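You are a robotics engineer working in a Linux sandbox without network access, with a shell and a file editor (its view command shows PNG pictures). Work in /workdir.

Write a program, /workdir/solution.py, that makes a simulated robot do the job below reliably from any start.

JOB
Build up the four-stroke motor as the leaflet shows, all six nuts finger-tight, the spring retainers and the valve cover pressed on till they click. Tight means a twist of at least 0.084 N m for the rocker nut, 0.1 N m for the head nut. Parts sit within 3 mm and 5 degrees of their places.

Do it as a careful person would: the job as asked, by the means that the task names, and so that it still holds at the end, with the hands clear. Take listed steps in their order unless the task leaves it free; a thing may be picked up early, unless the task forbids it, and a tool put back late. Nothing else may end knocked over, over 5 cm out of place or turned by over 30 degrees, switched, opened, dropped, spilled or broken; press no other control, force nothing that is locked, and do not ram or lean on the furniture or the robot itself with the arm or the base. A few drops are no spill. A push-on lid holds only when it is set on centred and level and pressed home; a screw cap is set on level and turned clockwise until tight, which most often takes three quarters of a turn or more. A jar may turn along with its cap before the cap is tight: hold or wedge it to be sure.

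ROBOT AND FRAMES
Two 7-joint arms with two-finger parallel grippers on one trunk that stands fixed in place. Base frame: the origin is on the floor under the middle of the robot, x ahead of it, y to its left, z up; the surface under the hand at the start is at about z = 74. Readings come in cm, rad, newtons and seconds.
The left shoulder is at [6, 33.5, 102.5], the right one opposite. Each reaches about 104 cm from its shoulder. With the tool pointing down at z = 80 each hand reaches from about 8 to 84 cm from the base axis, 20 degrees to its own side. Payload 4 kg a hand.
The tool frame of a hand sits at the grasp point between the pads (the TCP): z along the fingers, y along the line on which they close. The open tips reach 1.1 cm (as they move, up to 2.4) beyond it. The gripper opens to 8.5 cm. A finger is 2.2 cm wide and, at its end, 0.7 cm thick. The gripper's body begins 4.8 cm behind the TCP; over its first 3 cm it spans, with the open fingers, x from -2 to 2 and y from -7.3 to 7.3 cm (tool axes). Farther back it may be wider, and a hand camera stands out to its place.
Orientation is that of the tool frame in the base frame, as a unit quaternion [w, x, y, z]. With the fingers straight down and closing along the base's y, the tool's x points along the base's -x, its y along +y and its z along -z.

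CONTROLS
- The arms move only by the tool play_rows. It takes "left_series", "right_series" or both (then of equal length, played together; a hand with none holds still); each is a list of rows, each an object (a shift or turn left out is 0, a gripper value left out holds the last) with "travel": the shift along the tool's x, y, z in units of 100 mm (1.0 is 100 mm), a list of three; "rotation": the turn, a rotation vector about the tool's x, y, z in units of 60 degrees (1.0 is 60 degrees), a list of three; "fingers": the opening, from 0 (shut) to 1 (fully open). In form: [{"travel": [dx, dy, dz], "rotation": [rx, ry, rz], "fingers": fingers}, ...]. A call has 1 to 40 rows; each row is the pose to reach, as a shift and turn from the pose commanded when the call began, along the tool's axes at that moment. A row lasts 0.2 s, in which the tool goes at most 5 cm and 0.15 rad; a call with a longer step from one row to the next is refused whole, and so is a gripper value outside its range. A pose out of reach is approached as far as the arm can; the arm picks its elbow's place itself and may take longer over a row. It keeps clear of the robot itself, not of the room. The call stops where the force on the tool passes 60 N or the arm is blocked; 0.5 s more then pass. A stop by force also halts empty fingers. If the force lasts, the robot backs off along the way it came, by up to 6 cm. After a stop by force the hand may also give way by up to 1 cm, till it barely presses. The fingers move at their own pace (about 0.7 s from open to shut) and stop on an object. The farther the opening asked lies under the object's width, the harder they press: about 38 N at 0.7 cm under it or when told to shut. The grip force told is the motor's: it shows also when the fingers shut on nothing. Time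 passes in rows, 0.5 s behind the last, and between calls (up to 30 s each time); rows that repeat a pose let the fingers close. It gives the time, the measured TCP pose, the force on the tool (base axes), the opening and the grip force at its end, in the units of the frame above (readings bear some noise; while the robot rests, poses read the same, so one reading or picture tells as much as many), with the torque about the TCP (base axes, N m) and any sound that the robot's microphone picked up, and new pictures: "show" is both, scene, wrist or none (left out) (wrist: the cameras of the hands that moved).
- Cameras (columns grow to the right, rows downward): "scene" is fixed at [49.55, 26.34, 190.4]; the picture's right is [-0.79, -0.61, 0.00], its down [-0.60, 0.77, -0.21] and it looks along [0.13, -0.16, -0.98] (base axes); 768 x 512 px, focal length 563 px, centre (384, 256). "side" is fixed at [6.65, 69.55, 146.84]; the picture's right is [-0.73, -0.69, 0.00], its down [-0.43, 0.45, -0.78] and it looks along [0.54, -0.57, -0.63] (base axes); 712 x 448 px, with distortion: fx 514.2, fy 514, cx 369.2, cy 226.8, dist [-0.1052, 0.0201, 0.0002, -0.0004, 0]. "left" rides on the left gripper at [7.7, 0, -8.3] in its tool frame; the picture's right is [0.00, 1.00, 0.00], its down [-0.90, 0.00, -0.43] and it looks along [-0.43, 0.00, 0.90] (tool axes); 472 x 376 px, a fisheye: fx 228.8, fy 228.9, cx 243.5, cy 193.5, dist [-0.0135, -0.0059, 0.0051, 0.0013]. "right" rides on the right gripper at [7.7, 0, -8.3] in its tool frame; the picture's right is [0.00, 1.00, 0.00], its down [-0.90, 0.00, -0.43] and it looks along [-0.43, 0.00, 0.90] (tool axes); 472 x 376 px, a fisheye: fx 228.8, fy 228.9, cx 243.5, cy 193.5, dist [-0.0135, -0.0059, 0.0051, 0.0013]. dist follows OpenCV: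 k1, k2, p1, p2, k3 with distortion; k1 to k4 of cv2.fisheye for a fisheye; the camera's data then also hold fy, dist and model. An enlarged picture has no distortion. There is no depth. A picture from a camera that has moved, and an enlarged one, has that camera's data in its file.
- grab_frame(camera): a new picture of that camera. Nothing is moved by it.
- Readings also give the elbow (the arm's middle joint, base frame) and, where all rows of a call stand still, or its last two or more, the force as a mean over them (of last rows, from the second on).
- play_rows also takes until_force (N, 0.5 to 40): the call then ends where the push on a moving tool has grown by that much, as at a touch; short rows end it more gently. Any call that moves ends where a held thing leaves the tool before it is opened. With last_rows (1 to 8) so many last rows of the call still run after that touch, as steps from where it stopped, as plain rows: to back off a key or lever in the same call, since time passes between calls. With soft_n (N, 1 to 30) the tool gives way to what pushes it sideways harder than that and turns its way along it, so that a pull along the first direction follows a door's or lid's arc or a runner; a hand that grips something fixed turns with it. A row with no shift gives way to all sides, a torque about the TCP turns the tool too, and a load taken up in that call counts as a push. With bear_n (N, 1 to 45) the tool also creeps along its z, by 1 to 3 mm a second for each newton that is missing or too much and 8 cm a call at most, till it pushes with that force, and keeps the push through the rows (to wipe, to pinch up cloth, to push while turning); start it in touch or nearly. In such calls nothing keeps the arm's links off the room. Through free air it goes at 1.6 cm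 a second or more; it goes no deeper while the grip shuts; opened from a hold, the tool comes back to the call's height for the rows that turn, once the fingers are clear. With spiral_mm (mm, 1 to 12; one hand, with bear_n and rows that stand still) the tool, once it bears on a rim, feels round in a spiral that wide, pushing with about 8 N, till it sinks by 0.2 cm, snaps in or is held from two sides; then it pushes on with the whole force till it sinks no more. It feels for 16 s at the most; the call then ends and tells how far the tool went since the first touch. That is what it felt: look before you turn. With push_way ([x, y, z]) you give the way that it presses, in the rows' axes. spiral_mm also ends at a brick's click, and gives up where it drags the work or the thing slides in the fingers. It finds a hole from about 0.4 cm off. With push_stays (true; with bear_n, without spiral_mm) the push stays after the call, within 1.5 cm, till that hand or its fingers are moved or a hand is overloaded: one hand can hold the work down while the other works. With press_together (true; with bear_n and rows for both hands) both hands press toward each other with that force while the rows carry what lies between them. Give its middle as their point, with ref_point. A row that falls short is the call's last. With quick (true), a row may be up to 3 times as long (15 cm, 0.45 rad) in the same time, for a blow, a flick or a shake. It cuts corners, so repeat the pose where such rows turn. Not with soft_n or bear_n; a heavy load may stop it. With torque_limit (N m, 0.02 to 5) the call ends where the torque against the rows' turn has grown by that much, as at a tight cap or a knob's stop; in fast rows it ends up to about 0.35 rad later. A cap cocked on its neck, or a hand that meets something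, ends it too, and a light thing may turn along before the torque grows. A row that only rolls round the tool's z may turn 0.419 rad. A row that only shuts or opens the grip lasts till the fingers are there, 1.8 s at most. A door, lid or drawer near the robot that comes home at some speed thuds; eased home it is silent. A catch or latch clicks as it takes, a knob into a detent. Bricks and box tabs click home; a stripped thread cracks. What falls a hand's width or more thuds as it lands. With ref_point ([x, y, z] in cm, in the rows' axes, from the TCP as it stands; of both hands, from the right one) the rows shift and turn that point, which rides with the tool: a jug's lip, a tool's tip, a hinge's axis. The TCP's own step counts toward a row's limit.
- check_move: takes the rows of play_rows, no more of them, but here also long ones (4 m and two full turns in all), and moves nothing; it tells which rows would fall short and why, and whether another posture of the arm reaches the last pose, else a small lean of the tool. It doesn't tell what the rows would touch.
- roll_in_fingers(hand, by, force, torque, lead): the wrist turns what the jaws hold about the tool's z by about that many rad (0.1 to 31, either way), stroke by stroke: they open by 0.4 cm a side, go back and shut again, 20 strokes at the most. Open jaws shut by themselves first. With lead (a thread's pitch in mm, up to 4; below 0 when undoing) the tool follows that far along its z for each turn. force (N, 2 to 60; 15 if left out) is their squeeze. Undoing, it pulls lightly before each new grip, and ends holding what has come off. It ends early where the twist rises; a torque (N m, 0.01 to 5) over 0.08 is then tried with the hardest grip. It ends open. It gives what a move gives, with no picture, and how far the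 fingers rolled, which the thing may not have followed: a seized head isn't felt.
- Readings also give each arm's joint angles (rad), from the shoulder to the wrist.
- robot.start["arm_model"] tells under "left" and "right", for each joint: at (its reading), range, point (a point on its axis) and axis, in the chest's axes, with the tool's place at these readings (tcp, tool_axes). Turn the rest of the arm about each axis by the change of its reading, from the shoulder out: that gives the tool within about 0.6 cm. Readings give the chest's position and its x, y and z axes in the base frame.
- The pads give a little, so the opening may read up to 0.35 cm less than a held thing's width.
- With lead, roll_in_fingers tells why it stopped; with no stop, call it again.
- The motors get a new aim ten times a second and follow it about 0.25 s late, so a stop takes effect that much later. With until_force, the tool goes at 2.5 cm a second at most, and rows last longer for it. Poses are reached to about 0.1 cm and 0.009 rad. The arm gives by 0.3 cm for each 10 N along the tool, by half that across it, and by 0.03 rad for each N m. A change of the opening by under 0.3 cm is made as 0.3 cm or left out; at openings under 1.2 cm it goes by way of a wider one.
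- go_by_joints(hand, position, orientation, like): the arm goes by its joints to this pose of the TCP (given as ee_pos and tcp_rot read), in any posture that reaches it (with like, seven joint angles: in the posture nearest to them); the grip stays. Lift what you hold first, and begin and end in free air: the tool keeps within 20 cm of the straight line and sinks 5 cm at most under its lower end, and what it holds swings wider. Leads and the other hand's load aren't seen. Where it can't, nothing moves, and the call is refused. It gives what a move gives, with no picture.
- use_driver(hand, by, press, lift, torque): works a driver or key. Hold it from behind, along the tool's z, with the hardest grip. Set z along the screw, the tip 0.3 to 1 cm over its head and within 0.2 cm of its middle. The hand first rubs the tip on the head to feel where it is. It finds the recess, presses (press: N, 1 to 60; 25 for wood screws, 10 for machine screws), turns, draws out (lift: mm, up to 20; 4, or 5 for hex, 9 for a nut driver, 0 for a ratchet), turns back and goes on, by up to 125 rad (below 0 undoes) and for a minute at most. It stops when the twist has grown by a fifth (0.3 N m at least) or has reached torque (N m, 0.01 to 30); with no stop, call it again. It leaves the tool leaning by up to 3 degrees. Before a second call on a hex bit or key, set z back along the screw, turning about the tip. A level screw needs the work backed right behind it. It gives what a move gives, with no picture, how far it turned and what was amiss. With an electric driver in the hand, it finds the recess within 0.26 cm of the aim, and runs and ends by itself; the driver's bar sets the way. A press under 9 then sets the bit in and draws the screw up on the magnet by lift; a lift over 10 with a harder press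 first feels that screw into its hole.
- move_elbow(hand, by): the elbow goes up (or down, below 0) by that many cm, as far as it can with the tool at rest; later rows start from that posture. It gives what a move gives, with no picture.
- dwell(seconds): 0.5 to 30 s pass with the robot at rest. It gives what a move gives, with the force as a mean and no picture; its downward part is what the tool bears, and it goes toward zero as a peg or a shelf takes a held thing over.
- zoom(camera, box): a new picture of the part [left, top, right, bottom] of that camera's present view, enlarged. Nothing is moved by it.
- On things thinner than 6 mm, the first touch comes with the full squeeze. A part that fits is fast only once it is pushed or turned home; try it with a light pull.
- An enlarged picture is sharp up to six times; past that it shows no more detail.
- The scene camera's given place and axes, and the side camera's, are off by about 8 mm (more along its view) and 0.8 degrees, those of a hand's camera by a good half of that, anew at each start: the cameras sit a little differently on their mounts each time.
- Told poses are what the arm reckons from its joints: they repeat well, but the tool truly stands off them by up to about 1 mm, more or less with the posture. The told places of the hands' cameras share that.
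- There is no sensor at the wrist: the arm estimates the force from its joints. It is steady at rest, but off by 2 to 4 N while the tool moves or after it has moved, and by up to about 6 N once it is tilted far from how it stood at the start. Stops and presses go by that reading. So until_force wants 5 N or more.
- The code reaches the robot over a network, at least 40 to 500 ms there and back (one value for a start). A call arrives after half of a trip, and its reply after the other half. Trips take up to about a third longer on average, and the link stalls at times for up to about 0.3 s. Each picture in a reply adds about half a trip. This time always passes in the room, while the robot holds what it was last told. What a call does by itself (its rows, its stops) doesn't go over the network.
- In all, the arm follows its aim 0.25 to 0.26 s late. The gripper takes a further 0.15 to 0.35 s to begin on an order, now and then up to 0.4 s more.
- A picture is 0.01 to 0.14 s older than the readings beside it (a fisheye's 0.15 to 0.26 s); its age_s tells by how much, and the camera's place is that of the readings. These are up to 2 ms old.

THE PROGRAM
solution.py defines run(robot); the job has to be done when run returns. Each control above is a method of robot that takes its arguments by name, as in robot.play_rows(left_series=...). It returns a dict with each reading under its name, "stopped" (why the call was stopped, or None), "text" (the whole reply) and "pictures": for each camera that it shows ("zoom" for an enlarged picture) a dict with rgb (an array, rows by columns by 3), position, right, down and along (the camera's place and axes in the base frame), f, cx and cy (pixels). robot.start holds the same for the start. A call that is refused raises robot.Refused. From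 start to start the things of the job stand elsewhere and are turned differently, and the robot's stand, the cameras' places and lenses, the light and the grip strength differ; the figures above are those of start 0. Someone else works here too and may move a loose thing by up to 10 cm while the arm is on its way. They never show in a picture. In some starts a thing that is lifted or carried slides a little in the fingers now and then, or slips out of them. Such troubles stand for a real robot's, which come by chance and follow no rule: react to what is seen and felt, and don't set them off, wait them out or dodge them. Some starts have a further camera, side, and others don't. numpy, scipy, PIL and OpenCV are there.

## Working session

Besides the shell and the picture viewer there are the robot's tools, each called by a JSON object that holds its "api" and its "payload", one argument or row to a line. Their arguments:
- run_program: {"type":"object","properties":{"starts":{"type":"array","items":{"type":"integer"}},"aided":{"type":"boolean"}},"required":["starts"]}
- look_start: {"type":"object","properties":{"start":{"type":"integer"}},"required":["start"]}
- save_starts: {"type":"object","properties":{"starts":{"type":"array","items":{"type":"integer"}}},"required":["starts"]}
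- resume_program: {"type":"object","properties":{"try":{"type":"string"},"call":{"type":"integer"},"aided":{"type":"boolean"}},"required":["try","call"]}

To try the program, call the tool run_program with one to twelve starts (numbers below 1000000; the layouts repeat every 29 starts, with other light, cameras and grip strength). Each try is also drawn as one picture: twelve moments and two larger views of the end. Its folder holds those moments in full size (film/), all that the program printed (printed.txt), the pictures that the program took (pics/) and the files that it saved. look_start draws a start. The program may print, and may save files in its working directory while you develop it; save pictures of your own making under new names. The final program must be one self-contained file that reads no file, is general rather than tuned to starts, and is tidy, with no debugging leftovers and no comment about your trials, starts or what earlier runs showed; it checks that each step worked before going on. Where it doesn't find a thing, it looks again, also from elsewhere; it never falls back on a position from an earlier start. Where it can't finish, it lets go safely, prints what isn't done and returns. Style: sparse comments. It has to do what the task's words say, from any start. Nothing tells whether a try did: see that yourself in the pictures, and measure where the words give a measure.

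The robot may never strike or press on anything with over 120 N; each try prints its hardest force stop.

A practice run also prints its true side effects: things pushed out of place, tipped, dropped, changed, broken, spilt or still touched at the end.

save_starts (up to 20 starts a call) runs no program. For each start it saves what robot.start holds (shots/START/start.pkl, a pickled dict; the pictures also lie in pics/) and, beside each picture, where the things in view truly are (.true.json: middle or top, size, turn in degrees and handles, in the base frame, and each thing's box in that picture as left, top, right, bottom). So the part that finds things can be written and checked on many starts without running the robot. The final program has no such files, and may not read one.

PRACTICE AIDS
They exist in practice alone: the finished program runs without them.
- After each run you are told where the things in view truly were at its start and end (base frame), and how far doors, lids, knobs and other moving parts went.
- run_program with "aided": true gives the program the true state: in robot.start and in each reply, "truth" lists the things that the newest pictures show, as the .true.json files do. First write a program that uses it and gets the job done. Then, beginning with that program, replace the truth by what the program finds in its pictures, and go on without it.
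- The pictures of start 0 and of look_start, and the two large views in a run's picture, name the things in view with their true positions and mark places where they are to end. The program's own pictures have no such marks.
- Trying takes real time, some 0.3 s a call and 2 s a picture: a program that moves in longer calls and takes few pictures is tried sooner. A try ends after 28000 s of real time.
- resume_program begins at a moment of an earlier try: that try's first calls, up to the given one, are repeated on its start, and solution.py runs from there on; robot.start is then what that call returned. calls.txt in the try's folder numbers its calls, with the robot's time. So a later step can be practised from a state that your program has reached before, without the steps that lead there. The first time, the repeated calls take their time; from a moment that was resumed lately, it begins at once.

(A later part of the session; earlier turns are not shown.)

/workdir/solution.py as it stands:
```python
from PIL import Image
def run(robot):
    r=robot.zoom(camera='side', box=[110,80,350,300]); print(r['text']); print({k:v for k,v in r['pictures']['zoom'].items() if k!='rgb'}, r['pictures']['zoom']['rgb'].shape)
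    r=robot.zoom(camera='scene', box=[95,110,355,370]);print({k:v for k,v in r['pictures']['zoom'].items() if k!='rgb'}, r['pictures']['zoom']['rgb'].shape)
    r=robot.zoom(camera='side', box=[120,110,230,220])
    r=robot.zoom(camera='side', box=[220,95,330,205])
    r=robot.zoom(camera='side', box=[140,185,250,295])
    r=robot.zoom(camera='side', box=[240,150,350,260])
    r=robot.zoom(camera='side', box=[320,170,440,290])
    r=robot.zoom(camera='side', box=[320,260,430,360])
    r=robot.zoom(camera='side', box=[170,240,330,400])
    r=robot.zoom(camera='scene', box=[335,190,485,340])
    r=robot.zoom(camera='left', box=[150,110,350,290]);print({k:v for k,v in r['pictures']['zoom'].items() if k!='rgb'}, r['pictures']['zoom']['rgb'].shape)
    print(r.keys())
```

View /workdir/v/a.png

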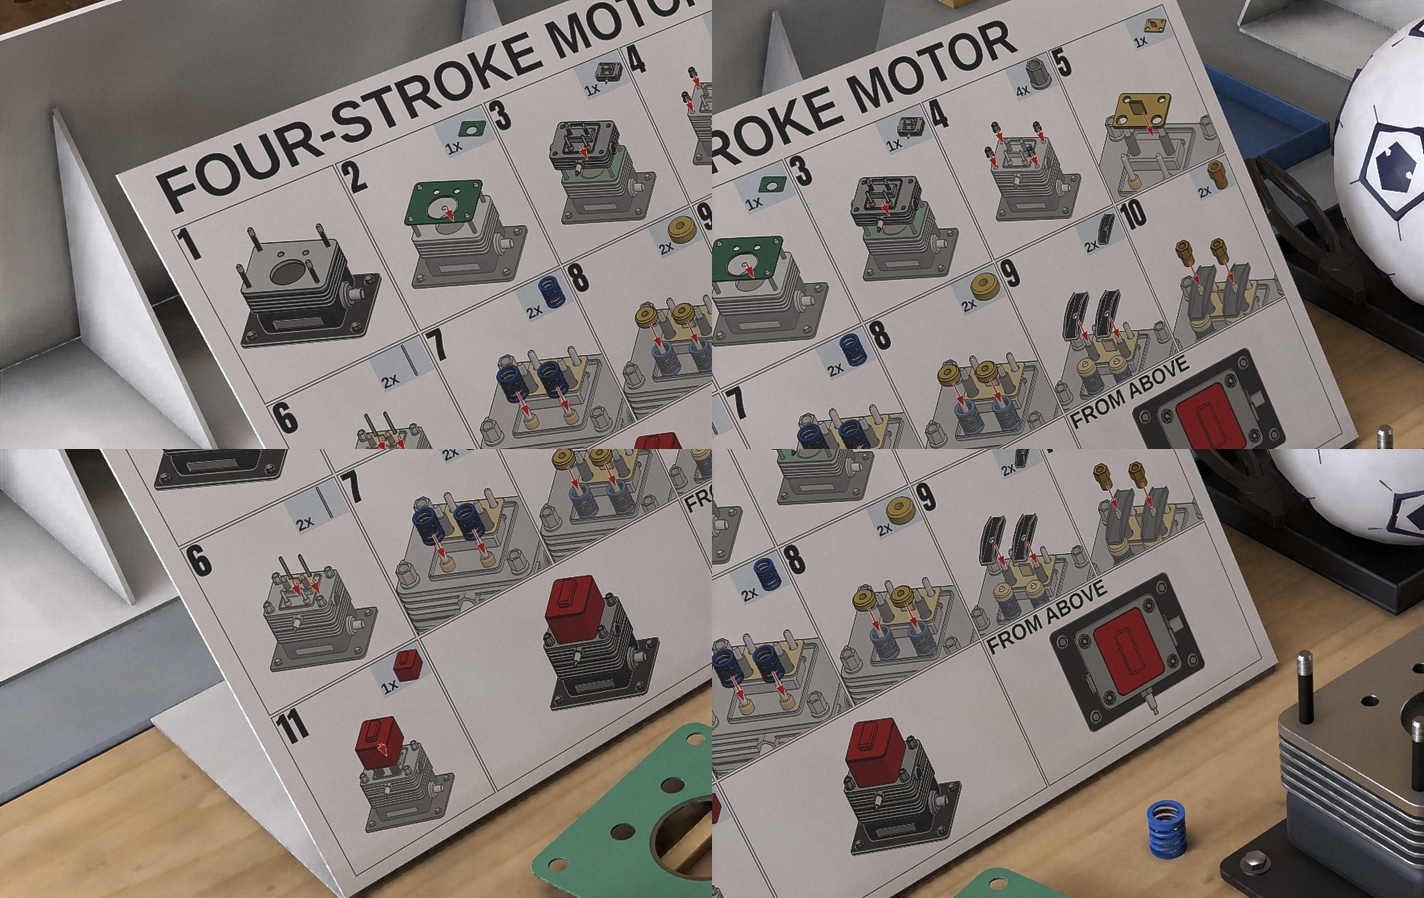

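View /workdir/v/b.png

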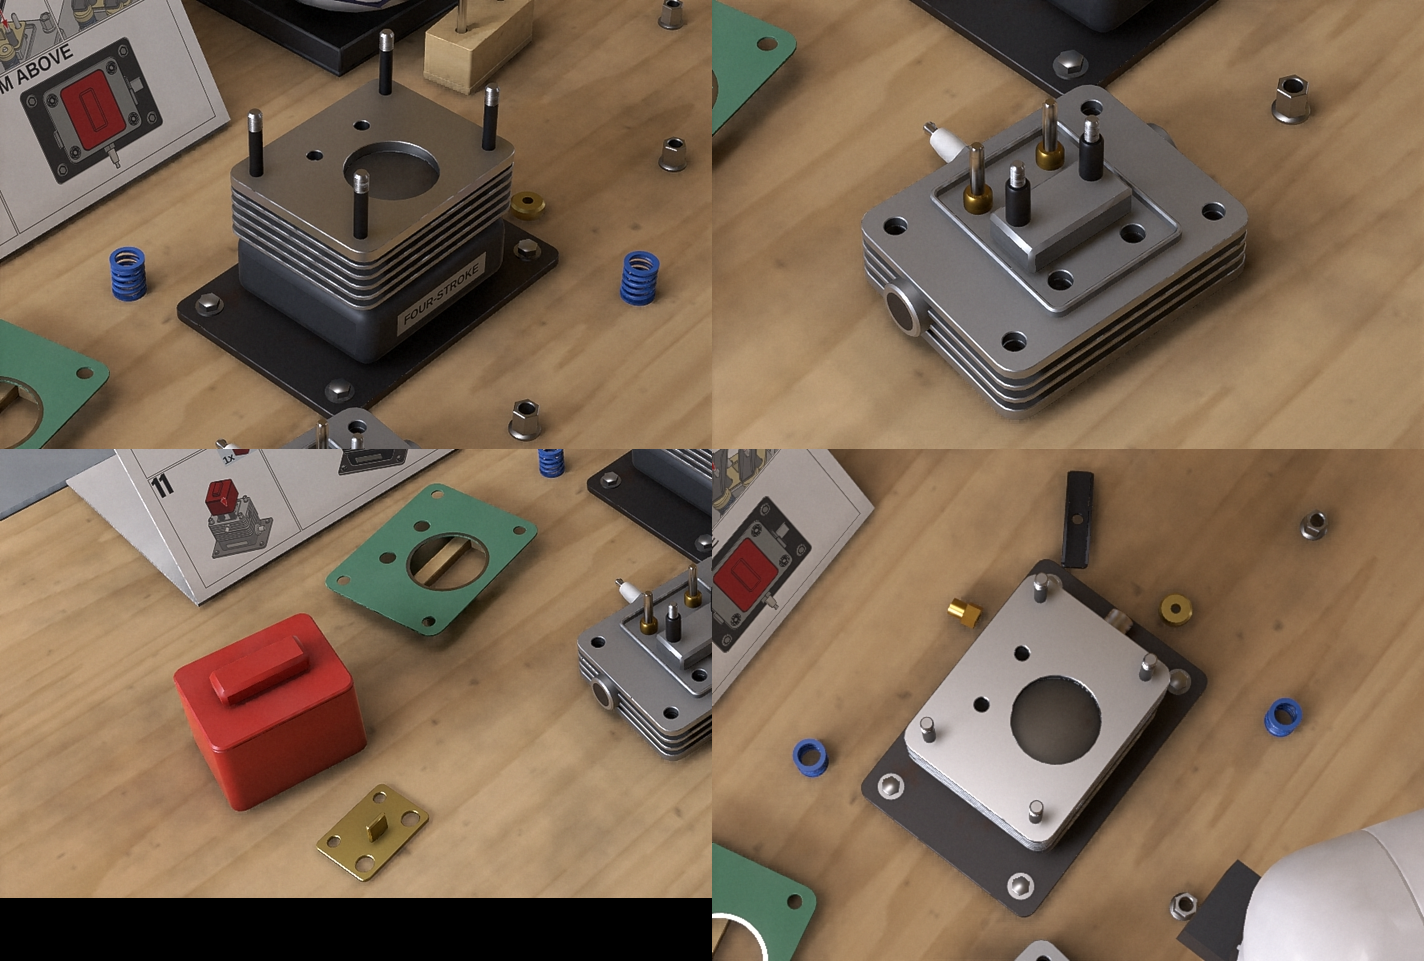

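```bash
cd /workdir; cat > tr.py <<'E'
import json,glob,pickle,numpy as np
def truth(n):
    T=[]
    for f in glob.glob(f'shots/{n}/pics/*.true.json'):
        for t in json.load(open(f))['things']:
            if not any(u['name']==t['name'] and u['centre']==t['centre'] for u in T): T.append(t)
    return T
E
python3 -c "
from tr import *
from collections import defaultdict
D=defaultdict(list)
for n in range(29):
    for t in truth(n): D[t['name']].append((n,t))
for k,v in D.items():
    print('==',k,len(v), set(tuple(t['size']) for n,t in v), set(t['tilt'] for n,t in v), set(tuple(t.keys()) for n,t in v))
    c=np.array([t['centre'] for n,t in v]); print(c.min(0),c.max(0))
    if k in ('head gasket','cylinder head','guide plate','push rod') or 'cover' in k or 'block' in k: print([(n,t['centre'][0],t['centre'][1],t['yaw']) for n,t in v])
    if k=='rocker nut': print([(n,t['centre'],t['tilt']) for n,t in v])
"
```

```text
== head gasket 29 {(12.6, 10.2, 0.2)} {0} {('name', 'centre', 'size', 'yaw', 'tilt', 'foot_top_z', 'box')}
[63.5 15.9 75.7] [75.7 37.2 75.7]
[(0, 69.7, 30.0, -77.0), (1, 72.7, 15.9, -89.0), (2, 69.4, 25.9, -124.0), (3, 75.7, 31.2, -88.0), (4, 63.5, 34.9, -81.0), (5, 69.2, 22.3, -83.0), (6, 66.7, 20.4, -89.0), (7, 71.3, 31.4, -86.0), (8, 65.3, 23.7, -97.0), (9, 67.5, 26.7, -118.0), (10, 69.2, 28.9, -84.0), (11, 69.7, 33.9, -77.0), (12, 70.9, 28.8, -91.0), (13, 70.7, 23.4, -94.0), (14, 75.4, 28.6, -92.0), (15, 67.3, 36.6, -85.0), (16, 70.2, 30.7, -109.0), (17, 71.0, 36.5, -90.0), (18, 67.9, 23.1, -112.0), (19, 72.6, 32.8, -93.0), (20, 68.6, 20.0, -95.0), (21, 68.6, 37.2, -100.0), (22, 70.5, 20.4, -85.0), (23, 74.3, 35.1, -91.0), (24, 66.2, 32.7, -96.0), (25, 71.0, 31.5, -90.0), (26, 75.3, 37.2, -98.0), (27, 68.7, 28.3, -110.0), (28, 69.4, 20.5, -117.0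)]
== cylinder head 29 {(14.0, 13.8, 7.5)} {0} {('name', 'centre', 'size', 'yaw', 'tilt', 'foot_top_z', 'box')}
[35.1 -5.3 77.7] [60.6 36.4 77.7]
[(0, 51.6, 23.4, 83.0), (1, 43.8, 5.8, -85.0), (2, 40.0, 6.8, 128.0), (3, 54.7, 34.0, -103.0), (4, 44.5, 34.9, -174.0), (5, 52.3, 24.5, 58.0), (6, 42.1, 31.1, -48.0), (7, 48.8, 29.7, 82.0), (8, 35.1, 23.2, -38.0), (9, 48.2, 22.9, 85.0), (10, 51.2, 33.3, -143.0), (11, 49.2, 36.4, -108.0), (12, 44.0, 23.3, -56.0), (13, 48.0, 28.9, -106.0), (14, 60.6, 29.2, -87.0), (15, 41.7, 22.4, -92.0), (16, 48.7, -5.3, -72.0), (17, 46.3, 29.7, 14.0), (18, 48.6, 22.3, -21.0), (19, 57.4, 28.8, 8.0), (20, 52.9, 20.8, 2.0), (21, 45.5, 36.4, 57.0), (22, 40.4, 20.8, -91.0), (23, 58.6, 34.9, -77.0), (24, 48.6, 32.8, 59.0), (25, 47.5, 25.4, -102.0), (26, 54.3, 33.1, -166.0), (27, 43.6, 22.1, 179.0), (28, 41.1, 19.9, -142.0)]
== guide plate 29 {(5.6, 4.3, 1.7)} {0} {('name', 'centre', 'size', 'yaw', 'tilt', 'foot_top_z'), ('name', 'centre', 'size', 'yaw', 'tilt', 'foot_top_z', 'box')}
[45.6  1.3 74.8] [76.8 59.  74.8]
[(0, 55.1, 46.3, -82.0), (1, 61.3, 14.7, 4.0), (2, 76.8, 8.6, 167.0), (3, 54.8, 49.3, 152.0), (4, 59.5, 50.1, -83.0), (5, 67.2, 47.9, -146.0), (6, 58.1, 38.9, -59.0), (7, 51.9, 15.1, 126.0), (8, 49.6, 38.9, 140.0), (9, 54.1, 43.2, 61.0), (10, 52.4, 53.2, -57.0), (11, 49.5, 53.8, 40.0), (12, 55.7, 41.5, 75.0), (13, 58.4, 47.1, 179.0), (14, 51.3, 50.1, 4.0), (15, 60.6, 53.8, -19.0), (16, 50.6, 38.7, -26.0), (17, 56.5, 56.7, -173.0), (18, 64.6, 49.3, 163.0), (19, 47.5, 6.9, -133.0), (20, 49.9, 5.3, 155.0), (21, 45.9, 56.7, -61.0), (22, 45.6, 1.3, 176.0), (23, 73.1, 48.4, -43.0), (24, 49.9, 59.0, 93.0), (25, 50.4, 42.4, -102.0), (26, 48.4, 49.2, -91.0), (27, 47.4, 40.6, 47.0), (28, 50.1, 40.9, -44.0)]
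== push rod 58 {(0.6, 0.6, 11.1)} {2, 4} {('name', 'centre', 'size', 'yaw', 'tilt', 'foot_top_z'), ('name', 'centre', 'size', 'yaw', 'tilt', 'foot_top_z', 'box')}
[ 63.3 -35.6  80.1] [78.3 -3.9 80.1]
[(0, 71.9, -12.5, -82.0), (0, 72.5, -17.4, -82.0), (1, 67.6, -21.6, -76.0), (1, 68.7, -26.4, -76.0), (2, 72.1, -30.7, -93.0), (2, 71.8, -35.6, -93.0), (3, 71.5, -16.4, -87.0), (3, 71.7, -21.3, -87.0), (4, 72.8, -4.2, -100.0), (4, 71.8, -9.0, -100.0), (5, 68.8, -26.2, -88.0), (5, 68.9, -31.2, -88.0), (6, 66.2, -16.7, -120.0), (6, 63.6, -20.9, -120.0), (7, 71.9, -22.4, -115.0), (7, 69.8, -26.8, -115.0), (8, 65.8, -16.3, -89.0), (8, 65.8, -21.2, -89.0), (9, 72.7, -21.3, -102.0), (9, 71.6, -26.1, -102.0), (10, 73.9, -17.3, -103.0), (10, 72.9, -21.9, -103.0), (11, 78.3, -12.6, -93.0), (11, 78.0, -17.5, -93.0), (12, 67.8, -11.7, -100.0), (12, 66.9, -16.5, -100.0), (13, 73.3, -21.0, -92.0), (13, 73.1, -26.0, -92.0), (14, 76.3, -28.4, -96.0), (14, 75.7, -33.3, -96.0), (15, 72.4, -13.0, -90.0), (15, 72.3, -17.9, -90.0), (16, 77.7, -17.7, -91.0), (16, 77.5, -22.7, -91.0), (17, 67.8, -12.7, -113.0), (17, 65.8, -17.2, -113.0), (18, 66.7, -21.3, -112.0), (18, 64.7, -25.8, -112.0), (19, 75.8, -17.4, -85.0), (19, 76.2, -22.4, -85.0), (20, 71.8, -30.5, -91.0), (20, 71.6, -35.5, -91.0), (21, 72.6, -12.8, -93.0), (21, 72.3, -17.5, -93.0), (22, 72.5, -24.9, -96.0), (22, 71.9, -29.8, -96.0), (23, 63.3, -3.9, -60.0), (23, 65.7, -8.2, -60.0), (24, 70.4, -14.8, -95.0), (24, 69.9, -19.7, -95.0), (25, 69.7, -14.1, -73.0), (25, 71.0, -18.8, -73.0), (26, 78.1, -15.1, -109.0), (26, 76.4, -19.7, -109.0), (27, 71.7, -22.0, -88.0), (27, 71.8, -27.0, -88.0), (28, 70.4, -28.3, -59.0), (28, 72.9, -32.6, -59.0)]
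== blue valve spring 58 {(2.0, 1.9, 2.4)} {0} {('name', 'centre', 'size', 'yaw', 'tilt', 'foot_top_z'), ('name', 'centre', 'size', 'yaw', 'tilt', 'foot_top_z', 'box')}
[ 42.4 -43.3  75.2] [77.9 22.6 75.2]
== rocker arm 58 {(1.7, 6.4, 1.2)} {0} {('name', 'centre', 'size', 'yaw', 'tilt', 'foot_top_z'), ('name', 'centre', 'size', 'yaw', 'tilt', 'foot_top_z', 'box')}
[ 37.9 -37.7  74.6] [86.1 19.2 74.6]
== head nut 116 {(1.7, 1.7, 1.6)} {0} {('name', 'centre', 'size', 'yaw', 'tilt', 'foot_top_z'), ('name', 'centre', 'size', 'yaw', 'tilt', 'foot_top_z', 'box')}
[ 33.6 -46.3  74.8] [90.4 34.2 74.8]
== spring retainer 58 {(2.1, 2.1, 0.8)} {0} {('name', 'centre', 'size', 'yaw', 'tilt', 'foot_top_z'), ('name', 'centre', 'size', 'yaw', 'tilt', 'foot_top_z', 'box')}
[ 37.4 -41.3  74.4] [85.5 25.  74.4]
== rocker nut 29 {(1.3, 1.5, 1.9)} {90} {('name', 'centre', 'size', 'yaw', 'tilt', 'foot_top_z'), ('name', 'centre', 'size', 'yaw', 'tilt', 'foot_top_z', 'box')}
[ 43.  -35.9  74.6] [77.3 19.2 74.6]
[(0, [70.2, 3.5, 74.6], 90), (1, [55.3, 5.5, 74.6], 90), (2, [56.9, -0.7, 74.6], 90), (3, [66.6, -19.1, 74.6], 90), (4, [58.2, -13.3, 74.6], 90), (5, [50.3, -28.4, 74.6], 90), (6, [46.5, -35.9, 74.6], 90), (7, [70.1, 14.4, 74.6], 90), (8, [60.0, -24.8, 74.6], 90), (9, [64.1, -5.8, 74.6], 90), (10, [61.3, -7.7, 74.6], 90), (11, [75.0, -3.4, 74.6], 90), (12, [68.7, -32.8, 74.6], 90), (13, [73.8, 10.8, 74.6], 90), (14, [70.2, -21.2, 74.6], 90), (15, [73.6, 2.0, 74.6], 90), (16, [74.6, 14.7, 74.6], 90), (17, [45.1, -1.3, 74.6], 90), (18, [68.9, -34.9, 74.6], 90), (19, [54.3, 10.5, 74.6], 90), (20, [66.7, -23.4, 74.6], 90), (21, [63.8, 6.1, 74.6], 90), (22, [43.0, -4.1, 74.6], 90), (23, [48.1, 17.9, 74.6], 90), (24, [46.6, 16.3, 74.6], 90), (25, [63.3, -26.6, 74.6], 90), (26, [77.3, 19.2, 74.6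], 90), (27, [51.8, -15.5, 74.6], 90), (28, [77.1, -0.7, 74.6], 90)]
```

View /workdir/v/sc1.png

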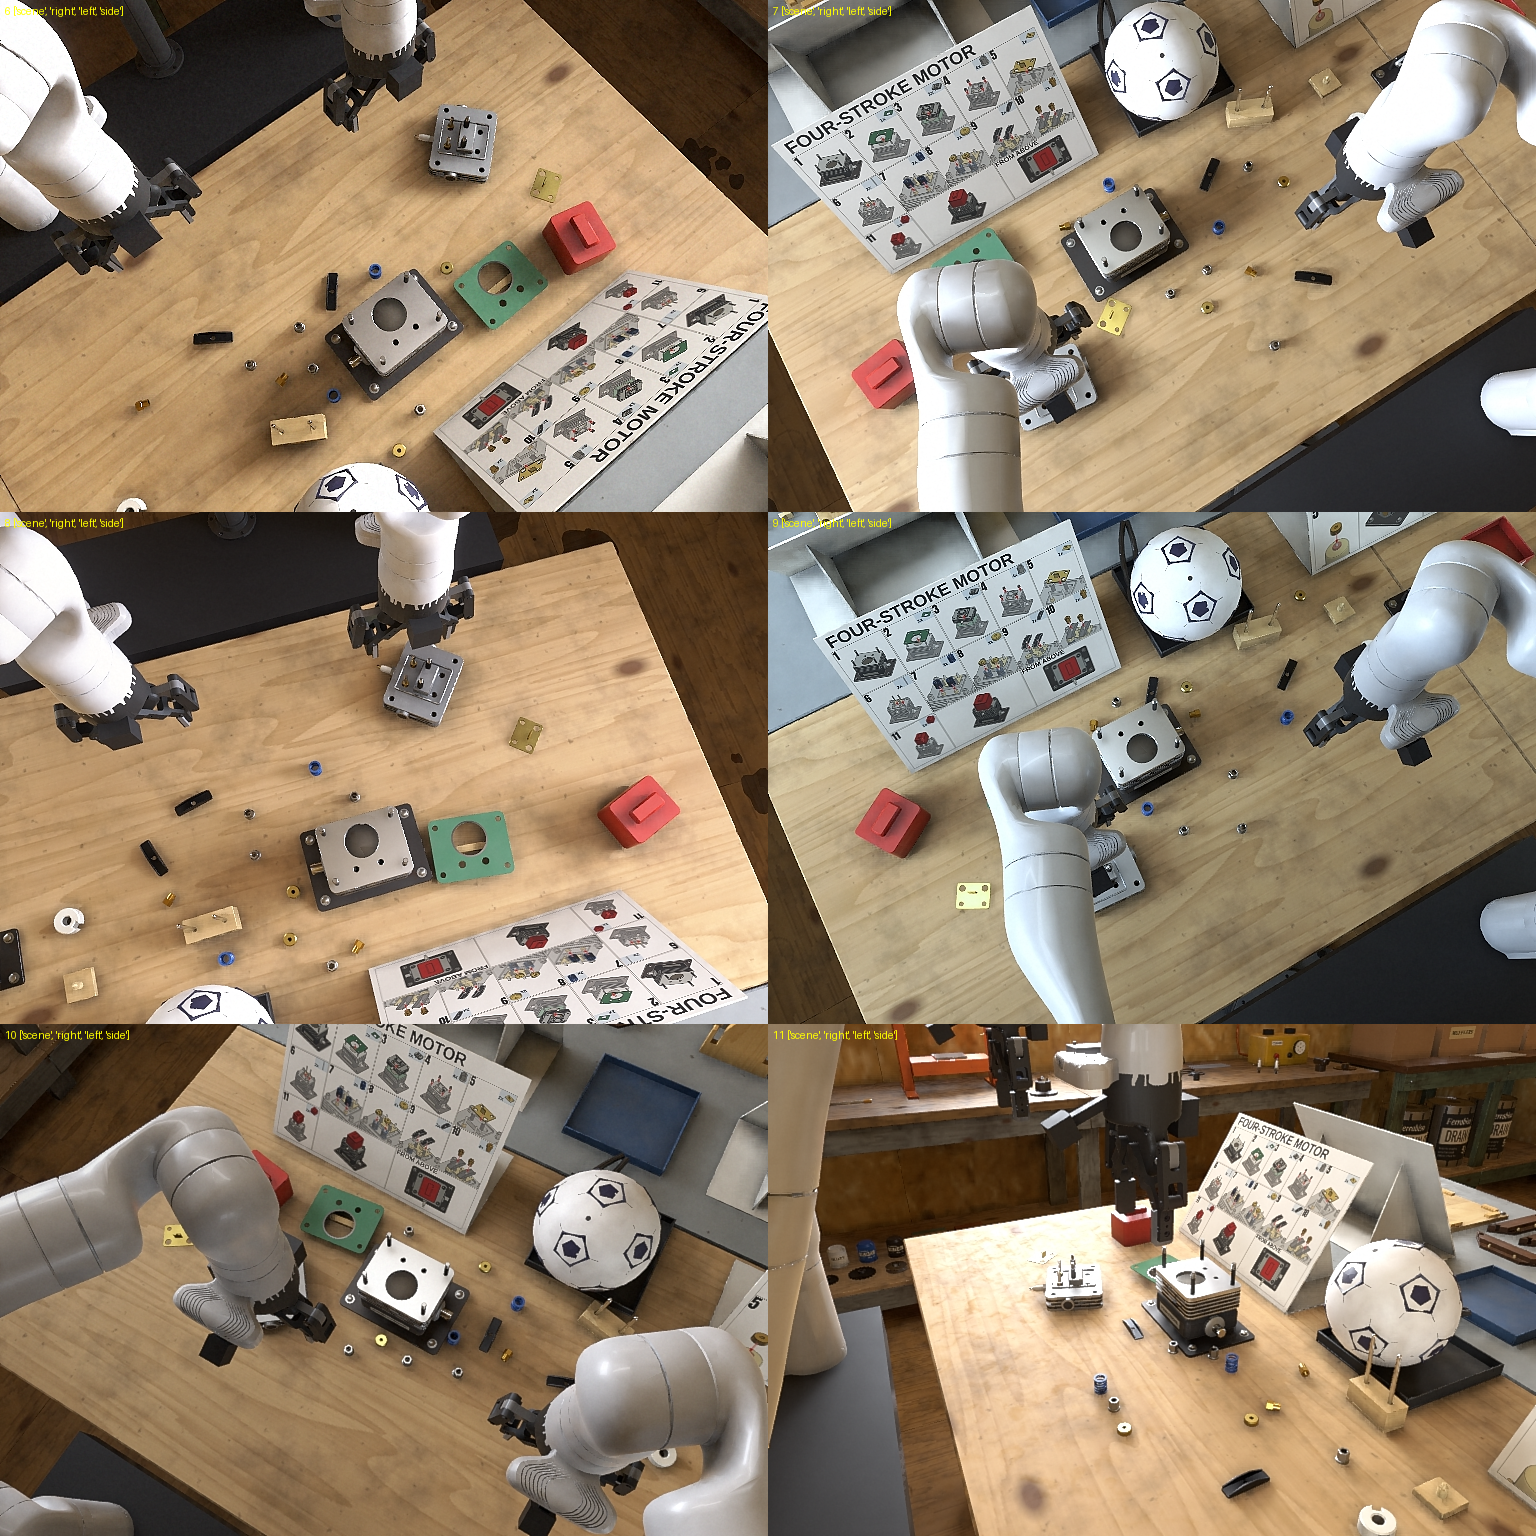

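View /workdir/v/sc2.png

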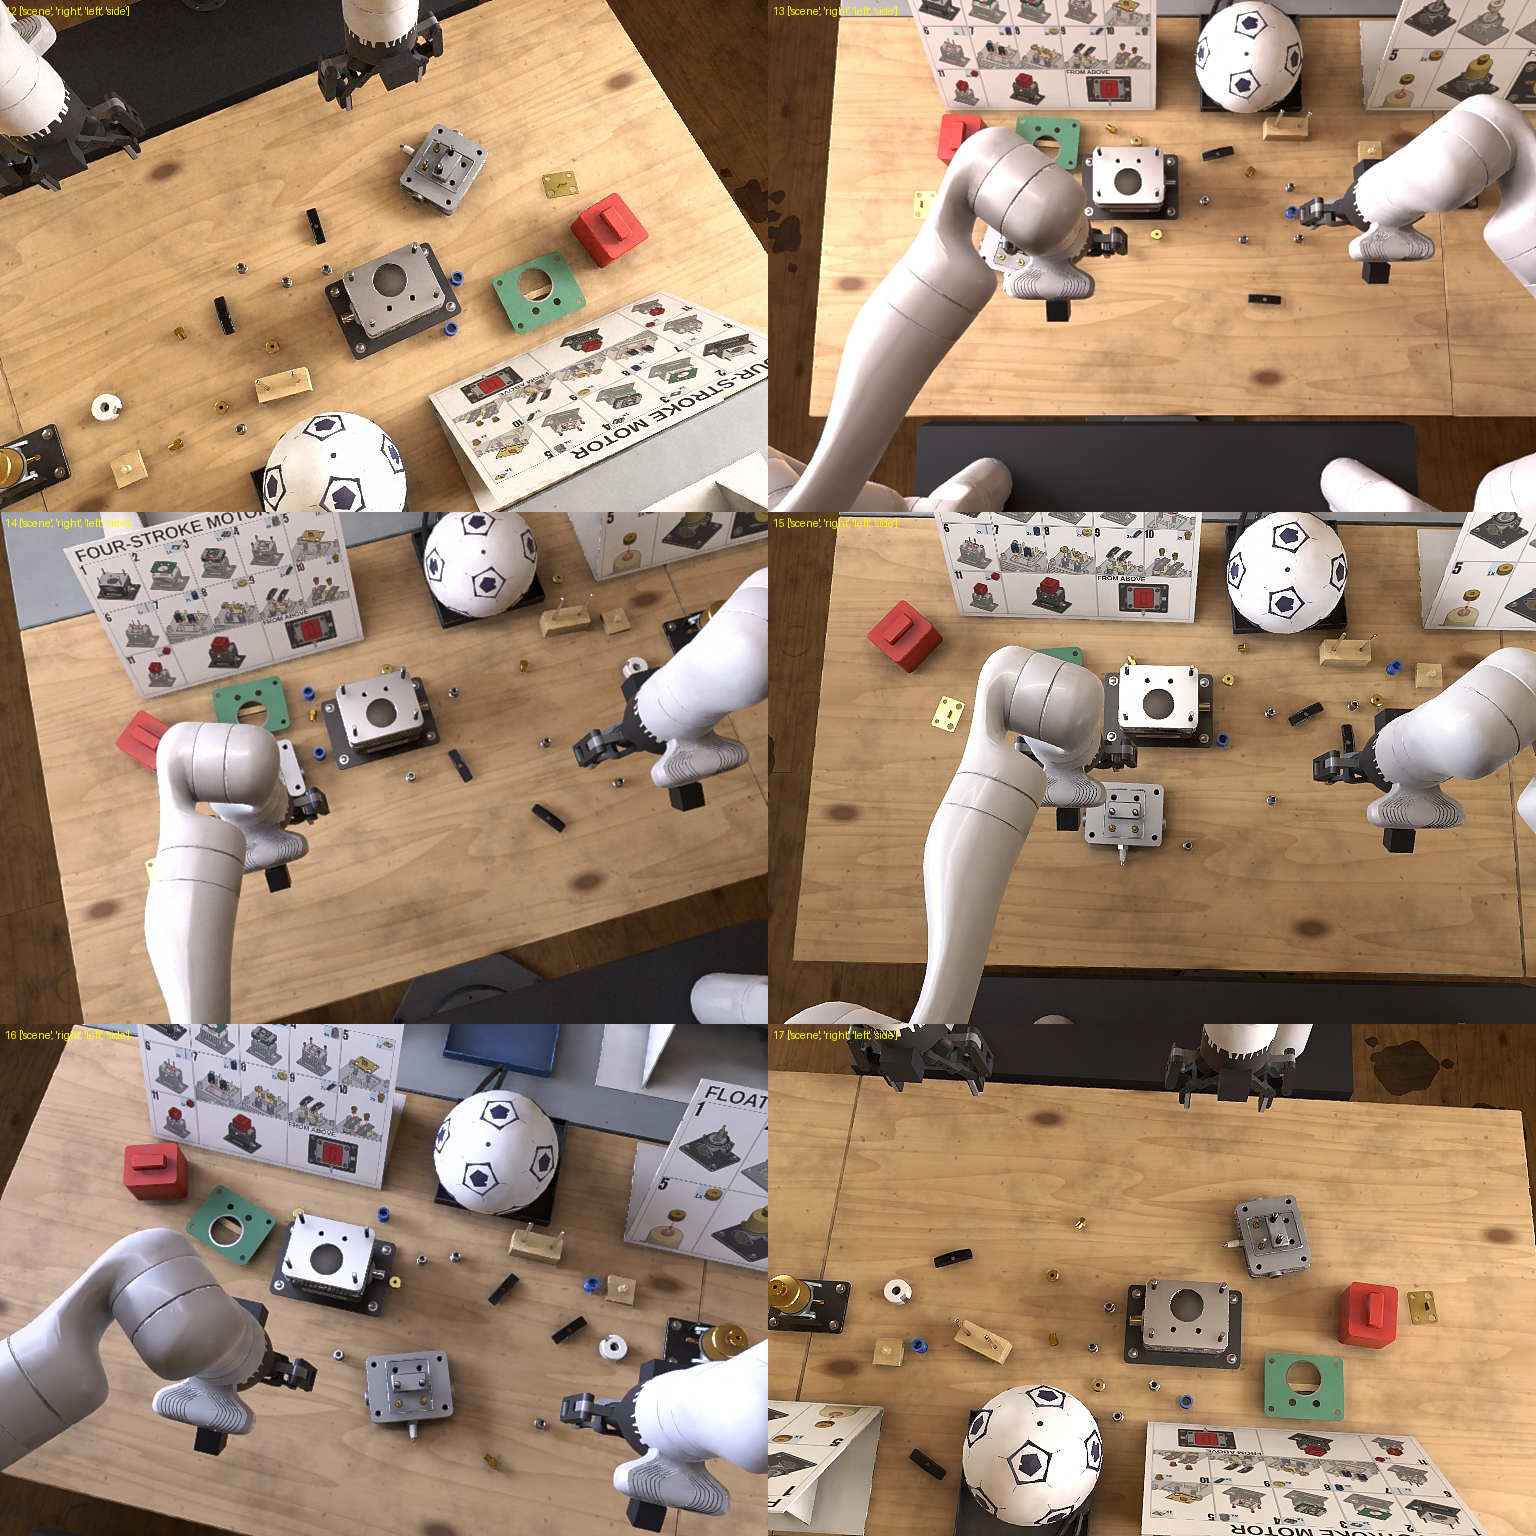

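```bash
mkdir -p /workdir/dev; cd /workdir; cat > dev/base0.py <<'E'
import time, pickle, math
import numpy as np, cv2
from scipy.spatial.transform import Rotation as Rot

def quat_R(q): return Rot.from_quat([q[1],q[2],q[3],q[0]]).as_matrix()
def Rz(a): return Rot.from_rotvec([0,0,a]).as_matrix()
def Ry(a): return Rot.from_rotvec([0,a,0]).as_matrix()
def Rx(a): return Rot.from_rotvec([a,0,0]).as_matrix()
DOWN=np.diag([-1.,1,-1])
def down(yaw,tilt=0): return Rz(yaw)@DOWN@Ry(tilt)
def rv(R): return Rot.from_matrix(R).as_rotvec()
np.set_printoptions(precision=3,suppress=True,linewidth=200)
SHOTS=[]
class Arm:
    def __init__(s,robot,side):
        s.robot=robot; s.side=side; s.read(robot.start); s.cp=s.p.copy(); s.cR=s.R.copy()
        s.lens=robot.start['pictures'].get(side)
        c=s.lens
        if c is not None:
            s.cam_p=s.R.T@(c['position']-s.p); s.cam_R=s.R.T@np.array([c['right'],c['down'],c['along']]).T
    def read(s,r):
        k=s.side+'_'; s.r=r
        s.p=np.array(r[k+'ee_pos'],float); s.R=quat_R(r[k+'tcp_rot']); s.f=np.array(r[k+'ft_force']); s.m=np.array(r[k+'moment'])
        s.w=r[k+'grip_width']; s.gf=r[k+'grip_force']; s.q=np.array(r[k+'joint angles'])
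    def row(s,p,R,w=None):
        d={'travel':(s.cR.T@(p-s.cp)/10).tolist(),'rotation':(rv(s.cR.T@R)/(np.pi/3)).tolist()}
        if w is not None: d['fingers']=float(np.clip(w/8.5,0,1))
        return d
    def move(s,p=None,R=None,w=None,step=4.0,turn=0.14,hold=0,say=True,**kw):
        p=s.cp.copy() if p is None else np.array(p,float); R=s.cR.copy() if R is None else R
        v=rv(s.cR.T@R); n=int(max(1,np.ceil(np.linalg.norm(p-s.cp)/step),np.ceil(np.linalg.norm(v)/turn)))
        rows=[s.row(s.cp+(p-s.cp)*i/n,s.cR@Rot.from_rotvec(v*i/n).as_matrix(),w) for i in range(1,n+1)]
        rows+=[rows[-1]]*hold
        t=time.time()
        r=s.robot.play_rows(**{s.side+'_series':rows},**kw); s.read(r)
        if r['stopped']: s.cp=s.p.copy(); s.cR=s.R.copy()
        else: s.cp=p; s.cR=R
        if say: print(s.side,'t %.1f'%r['time_s'],'n',len(rows),'real %.1f'%(time.time()-t),'p',s.p,'err',s.p-p,rv(s.R@R.T),'f',s.f,'w',s.w,s.gf,'q',s.q,r['stopped'])
        return r
    def pix(s,P):
        c=s.lens; X=(s.R@s.cam_R).T@(np.array(P,float)-s.p-s.R@s.cam_p)
        r=np.hypot(X[0],X[1])+1e-9; th=np.arctan2(r,X[2]); k=c['dist']
        td=th*(1+k[0]*th**2+k[1]*th**4+k[2]*th**6+k[3]*th**8)
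        return np.array([c['cx']+c['f']*td*X[0]/r,c['cy']+c['fy']*td*X[1]/r]),np.linalg.norm(X)
    def look(s,P,rad,tag=''):
        u,d=s.pix(P); h=s.lens['f']*np.arctan(rad/d)
        H,W=s.lens['rgb'].shape[:2]
        box=[int(max(0,u[0]-h)),int(max(0,u[1]-h)),int(min(W,u[0]+h)),int(min(H,u[1]+h))]
        t=time.time()
        r=s.robot.zoom(camera=s.side,box=box); c=dict(r['pictures']['zoom'])
        c.update(tag=tag,p=s.p.copy(),R=s.R.copy(),q=s.q.copy(),side=s.side,w=s.w,box=box,truth=r.get('truth')); SHOTS.append(c)
        print('shot',len(SHOTS)-1,tag,box,c['rgb'].shape,c['f'],'real %.1f'%(time.time()-t))
        return c
def dump(): pickle.dump(SHOTS,open('shots.pkl','wb'))
E
cat > dev/e1.py <<'E'
def run(robot):
    L=Arm(robot,'left'); Rr=Arm(robot,'right')
    print(L.cam_p,L.cam_R,Rr.cam_p,Rr.cam_R)
    try:
        B=np.array([61.5,6,83])
        L.move([61.5,6,98],down(0)); print(L.r['text'])
        L.move(hold=3)
        for yaw in (0,1.57,3.14,4.6):
            L.move(R=down(yaw),hold=2); L.look(B,9,'block')
        L.move(R=down(2.3)); L.move(R=down(0))
        for name,P,rad in (('head',[51.6,23.4,78],9),('gasket',[69.7,30,75.7],9),('plate',[55.1,46.3,74.5],4)):
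            z=P[2]+(14 if rad>5 else 6)
            L.move([L.cp[0],L.cp[1],98]);L.move([P[0],P[1],98]); L.move([P[0],P[1],z])
            for yaw in ((0,1.57,3.14) if name!='gasket' else (0,1.2)):
                L.move(R=down(yaw),hold=2); L.look(P,rad,name)
            L.move(R=down(1.5)); L.move(R=down(0))
        L.move([55,46,95]); L.move([55,46,95],down(0)); L.look([64,47,78],10,'cover')
        for name,P,rad in (('nut',[56.2,-14.4,74.8],2),('spring',[50.5,-3,75.2],2),('ret',[43.6,-25.6,74.4],2),('rocker',[68.3,-5.7,74.6],4),('rods',[72.2,-15,80],7)):
            z=P[2]+(5 if rad<3 else 12)
            Rr.move([Rr.cp[0],Rr.cp[1],98]);Rr.move([P[0],P[1],98]); Rr.move([P[0],P[1],z],hold=2)
            Rr.look(P,rad,name)
        Rr.move(w=0,hold=4); Rr.look(Rr.p+[0,0,-1],3,'fingers')
        Rr.move(w=2,hold=4); Rr.look(Rr.p+[0,0,-1],3,'fingers')
        r=robot.grab_frame(camera='right'); print(r['text'])
    finally: dump()
E
cat dev/base0.py dev/e1.py > solution.py
```

```text
(no output)
```

{"api": "run_program", "payload": {
  "starts": [0]
}}

```text
start 0: the program ran to its end; ended at 108 s after 71 calls; force stops 0; side effects: none; picture: runs/004_start0/film.png
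truly, at the start (base frame, cm): head gasket middle [69.7, 30.0, 75.7], turned -77.0 degrees; cylinder head middle [51.6, 23.4, 77.7], turned 83.0 degrees; guide plate middle [55.1, 46.3, 74.8], turned -82.0 degrees; push rod middle [71.9, -12.5, 80.1], turned -82.0 degrees; blue valve spring middle [71.9, 16.7, 75.2], turned 153.0 degrees; rocker arm middle [85.6, -32.7, 74.6], turned 66.0 degrees; push rod middle [72.5, -17.4, 80.1], turned -82.0 degrees; blue valve spring middle [50.5, -3.0, 75.2], turned -116.0 degrees; rocker arm middle [68.3, -5.7, 74.6], turned 33.0 degrees; head nut middle [48.4, 9.9, 74.8], turned -88.0 degrees; head nut middle [69.5, -31.4, 74.8], turned -179.0 degrees; head nut middle [56.2, -14.4, 74.8], turned -137.0 degrees; head nut middle [65.5, -27.4, 74.8], turned -33.0 degrees; spring retainer middle [59.9, -4.7, 74.4], turned -122.0 degrees; spring retainer middle [43.6, -25.6, 74.4], turned 135.0 degrees; rocker nut middle [70.2, 3.5, 74.6], turned 12.0 degrees
truly, at the end (base frame, cm): head gasket middle [69.7, 30.0, 75.7], turned -77.0 degrees; cylinder head middle [51.6, 23.4, 77.7], turned 83.0 degrees; guide plate middle [55.1, 46.3, 74.8], turned -82.0 degrees; push rod middle [71.9, -12.5, 80.1], turned -82.0 degrees; blue valve spring middle [71.9, 16.7, 75.2], turned 153.0 degrees; rocker arm middle [85.6, -32.7, 74.6], turned 66.0 degrees; push rod middle [72.5, -17.4, 80.1], turned -82.0 degrees; blue valve spring middle [50.5, -3.0, 75.2], turned -116.0 degrees; rocker arm middle [68.3, -5.7, 74.6], turned 33.0 degrees; head nut middle [48.4, 9.9, 74.8], turned -88.0 degrees; head nut middle [69.5, -31.4, 74.8], turned -179.0 degrees; head nut middle [56.2, -14.4, 74.8], turned -137.0 degrees; head nut middle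 [65.5, -27.4, 74.8], turned -33.0 degrees; spring retainer middle [59.9, -4.7, 74.4], turned -122.0 degrees; spring retainer middle [43.6, -25.6, 74.4], turned 135.0 degrees; rocker nut middle [70.2, 3.5, 74.6], turned 12.0 degrees
.002 -0.002  0.   ] f [ 0.5 -0.6  1.1] w 8.52 0.1 q [ 0.243  0.902 -0.634  1.477  0.599  0.963  2.098] None
shot 14 spring [213, 182, 273, 241] (472, 472, 3) 1760.8 real 1.1
right t 88.6 n 5 real 2.4 p [50.49 -3.03 97.92] err [-0.01 -0.03 -0.08] [-0.002  0.     0.   ] f [-0.9 -0.5  1.2] w 8.52 0.1 q [ 0.213  0.703 -0.742  1.236  0.459  1.372  2.218] None
right t 90.5 n 6 real 1.2 p [ 43.55 -25.59  97.89] err [-0.05  0.01 -0.11] [ 0.004 -0.004  0.002] f [0.2 0.1 0.2] w 8.52 0.1 q [-0.456  0.368 -0.864  1.778  0.302  1.133  2.637] None
right t 93.2 n 7 real 1.9 p [ 43.64 -25.63  79.43] err [ 0.04 -0.03  0.03] [-0.002 -0.002  0.   ] f [-0.8 -0.1 -0.3] w 8.52 0.1 q [-0.234  0.674 -0.604  2.033  0.642  0.63   2.334] None
shot 15 ret [213, 182, 273, 241] (472, 472, 3) 1760.8 real 1.1
right t 94.9 n 5 real 1.7 p [ 43.67 -25.6   97.98] err [ 0.07  0.   -0.02] [-0.    -0.004 -0.   ] f [ 0.2 -1.5  0.4] w 8.52 0.0 q [-0.452  0.368 -0.86   1.773  0.304  1.138  2.635] None
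right t 97.5 n 8 real 3.7 p [68.34 -5.71 97.95] err [ 0.04 -0.01 -0.05] [-0.002  0.     0.   ] f [-2.1 -1.1  0.3] w 8.52 0.1 q [ 0.361  1.141 -0.618  0.197  0.576  1.841  2.662] None
right t 99.1 n 5 real 2.2 p [68.33 -5.74 86.6 ] err [ 0.03 -0.04  0.  ] [-0.002  0.     0.   ] f [-1.3  0.6  1.1] w 8.52 0.1 q [ 0.255  1.14  -0.621  0.632  0.559  1.473  2.534] None
shot 16 rocker [201, 133, 285, 217] (472, 472, 3) 1238.7 real 1.3
right t 100.6 n 3 real 2.1 p [68.32 -5.65 98.1 ] err [0.02 0.05 0.1 ] [-0.    -0.002 -0.   ] f [-1.6  0.5  0.2] w 8.52 0.1 q [ 0.363  1.138 -0.593  0.199  0.552  1.838  2.662] None
right t 101.8 n 3 real 1.8 p [ 72.15 -14.98  97.99] err [-0.05  0.02 -0.01] [ 0.004 -0.002  0.002] f [-0.4  1.1 -0.5] w 8.52 0.1 q [ 0.257  1.201 -0.565  0.033  0.553  1.915  2.866] None
right t 103.2 n 4 real 2.1 p [ 72.18 -15.01  91.99] err [-0.02 -0.01 -0.01] [0. 0. 0.] f [-0.5 -1.1  0.6] w 8.52 0.1 q [ 0.157  1.133 -0.59   0.438  0.527  1.637  2.744] None
shot 17 rods [171, 104, 314, 247] (472, 472, 3) 688.0 real 1.1
right t 105.9 n 5 real 2.1 p [ 72.17 -15.    91.98] err [-0.03  0.   -0.02] [0. 0. 0.] f [-0.6 -1.2  0.6] w 0.0 30.4 q [ 0.157  1.133 -0.59   0.438  0.527  1.637  2.744] None
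shot 18 fingers [187, 195, 298, 306] (472, 472, 3) 866.4 real 1.3
right t 108.0 n 5 real 2.7 p [ 72.17 -15.    91.98] err [-0.03  0.   -0.02] [0. 0. 0.] f [-0.7 -1.2  0.6] w 2.0 0.0 q [ 0.157  1.133 -0.59   0.438  0.527  1.637  2.744] None
shot 19 fingers [187, 195, 298, 306] (472, 472, 3) 866.4 real 1.2
taken
```

```bash
cd /workdir; head -45 runs/004_start0/printed.txt | cut -c1-210; cat > dev/mont.py <<'E'
import sys,pickle,numpy as np
from PIL import Image, ImageDraw
def mont(ims,out,cols=3,labels=None,size=None):
    if size: ims=[np.array(Image.fromarray(i).resize((size,int(size*i.shape[0]/i.shape[1])),Image.LANCZOS)) for i in ims]
    h=max(i.shape[0] for i in ims); w=max(i.shape[1] for i in ims)
    rows=(len(ims)+cols-1)//cols
    W=Image.new('RGB',(w*cols,h*rows))
    for k,i in enumerate(ims):
        im=Image.fromarray(i).convert('RGB')
        if labels: ImageDraw.Draw(im).text((3,3),str(labels[k]),fill=(255,255,0),stroke_width=1,stroke_fill=(0,0,0))
        W.paste(im,((k%cols)*w,(k//cols)*h))
    W.save(out)
if __name__=='__main__':
    S=pickle.load(open(sys.argv[1]+'/shots.pkl','rb')); idx=[int(a) for a in sys.argv[2].split(',')]
    mont([S[i]['rgb'] for i in idx],'v/a.png',int(sys.argv[3]) if len(sys.argv)>3 else 3,[f"{i} {S[i]['tag']}" for i in idx])
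E
python3 dev/mont.py runs/004_start0 0,2,4,6,7,8,9,10,12
```

```text
[ 7.66 -0.06 -8.29] [[ 0.002 -0.903 -0.429]
 [ 1.     0.002 -0.   ]
 [ 0.001 -0.429  0.903]] [ 7.733  0.031 -8.269] [[ 0.002 -0.903 -0.43 ]
 [ 1.     0.003 -0.   ]
 [ 0.001 -0.43   0.903]]
left t 2.0 n 7 real 1.4 p [61.53  5.97 98.04] err [ 0.03 -0.03  0.04] [0.    0.002 0.002] f [-0.8  0.3  2.6] w 8.52 0.1 q [ 0.269  0.862 -0.513  0.824  0.382  1.531  2.503] None
time_s: 2.0
left_ee_pos: [61.53, 5.97, 98.04]
left_tcp_rot: [-0.001, -0.001, 1.0, 0.0]
left_ft_force: [-0.8, 0.3, 2.6]
left_moment: [0.08, -0.12, 0.07]
left_grip_width: 8.52
left_grip_force: 0.1
left_joint angles: [0.269, 0.862, -0.513, 0.824, 0.382, 1.531, 2.503]
left_elbow: [36.8, 25.2, 130.09]
right_ee_pos: [51.16, -18.22, 104.78]
right_tcp_rot: [-0.001, 0.001, 1.0, 0.0]
right_ft_force: [0.6, 0.4, -0.1]
right_moment: [-0.02, 0.02, -0.04]
right_grip_width: 8.52
right_grip_force: 0.1
right_joint angles: [-0.161, 0.524, -0.81, 1.318, 0.37, 1.456, 2.517]
right_elbow: [26.22, -36.99, 139.19]
left joints allow a turn about the tool's z of: [0.698, -6.109]
chest position: [-0.01, 0.01, 102.49]
chest axes: [[1.0, 0.0, 0.0001], [0.0, 1.0, 0.0], [-0.0001, 0.0, 1.0]]
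left t 3.4 n 4 real 0.8 p [61.47  5.96 98.02] err [-0.03 -0.04  0.02] [0. 0. 0.] f [0.5 0.  0.2] w 8.52 0.0 q [ 0.267  0.857 -0.515  0.834  0.382  1.522  2.501] None
left t 4.6 n 3 real 0.7 p [61.47  5.96 98.01] err [-0.03 -0.04  0.01] [0. 0. 0.] f [0.6 0.  0.1] w 8.52 0.1 q [ 0.267  0.857 -0.515  0.834  0.382  1.522  2.501] None
shot 0 block [164, 84, 324, 245] (472, 472, 3) 589.9 real 1.0
left t 8.1 n 14 real 2.0 p [61.56  6.02 98.04] err [0.06 0.02 0.04] [-0.001  0.004 -0.002] f [-0.4  0.8  1.3] w 8.52 0.0 q [ 0.372  0.822 -0.208  0.834  0.148  1.499  1.047] None
shot 1 block [163, 84, 324, 245] (472, 472, 3) 585.7 real 1.0
left t 11.5 n 14 real 2.1 p [61.54  6.03 98.  ] err [0.04 0.03 0.  ] [-0.    -0.002  0.004] f [-0.2 -0.5  2. ] w 8.52 0.1 q [ 0.49   0.805  0.108  0.852 -0.079  1.487 -0.412] None
shot 2 block [164, 84, 324, 245] (472, 472, 3) 589.9 real 0.8
left t 14.8 n 13 real 1.7 p [61.54  5.95 98.02] err [ 0.04 -0.05  0.02] [ 0.001 -0.004 -0.004] f [ 0.1 -1.9 -0.1] w 8.52 0.0 q [ 0.604  0.817  0.398  0.859 -0.284  1.506 -1.761] None
shot 3 block [162, 84, 323, 244] (472, 472, 3) 586.1 real 1.0
left t 18.9 n 17 real 2.2 p [61.49  5.98 98.04] err [-0.01 -0.02  0.04] [-0.003 -0.003 -0.002] f [-0.6 -0.6  2.6] w 8.52 0.1 q [ 0.433  0.806 -0.047  0.85   0.031  1.484  0.375] None
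left t 22.9 n 17 real 2.3 p [61.49  6.   98.01] err [-0.01  0.    0.01] [-0.002 -0.004 -0.002] f [0.7 0.3 1.7] w 8.52 0.0 q [ 0.264  0.853 -0.515  0.843  0.382  1.513  2.501] None
left t 23.6 n 1 real 0.6 p [61.51  6.01 98.03] err [0.01 0.01 0.03] [-0.002 -0.006  0.002] f [0.7 0.5 1.6] w 8.52 0.0 q [ 0.265  0.853 -0.515  0.841  0.382  1.515  2.499] None
left t 25.6 n 6 real 1.0 p [51.54 23.39 97.99] err [-0.06 -0.01 -0.01] [-0.004 -0.006  0.002] f [ 0.6 -0.4  0.6] w 8.52 0.0 q [-0.183  0.494 -0.599  1.52   0.29   1.21   2.679] None
left t 26.5 n 2 real 0.6 p [51.62 23.34 91.99] err [ 0.02 -0.06 -0.01] [-0.002  0.002  0.004] f [-0.6 -0.2  1.4] w 8.52 0.1 q [-0.164  0.567 -0.572  1.616  0.339  1.059  2.634] None
left t 27.7 n 3 real 0.8 p [51.64 23.34 92.08] err [ 0.04 -0.06  0.08] [-0.002  0.     0.002] f [-0.5 -0.1  1.4] w 8.52 0.1 q [-0.164  0.565 -0.574  1.618  0.339  1.059  2.634] None
shot 4 head [161, 83, 328, 250] (472, 472, 3) 561.6 real 1.3
left t 31.2 n 14 real 1.8 p [51.59 23.38 91.96] err [-0.01 -0.02 -0.04] [-0.001  0.001  0.002] f [-1.1 -1.  -0.6] w 8.52 0.0 q [ 0.098  0.503 -0.161  1.628  0.089  1.019  1.285] None
shot 5 head [160, 84, 327, 251] (472, 472, 3) 562.3 real 1.3
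left t 34.7 n 14 real 1.7 p [51.57 23.39 91.94] err [-0.03 -0.01 -0.06] [-0.002 -0.004  0.004] f [0.2 0.9 1. ] w 8.52 0.0 q [ 0.349  0.492  0.215  1.646 -0.12   1.014 -0.096] None
```

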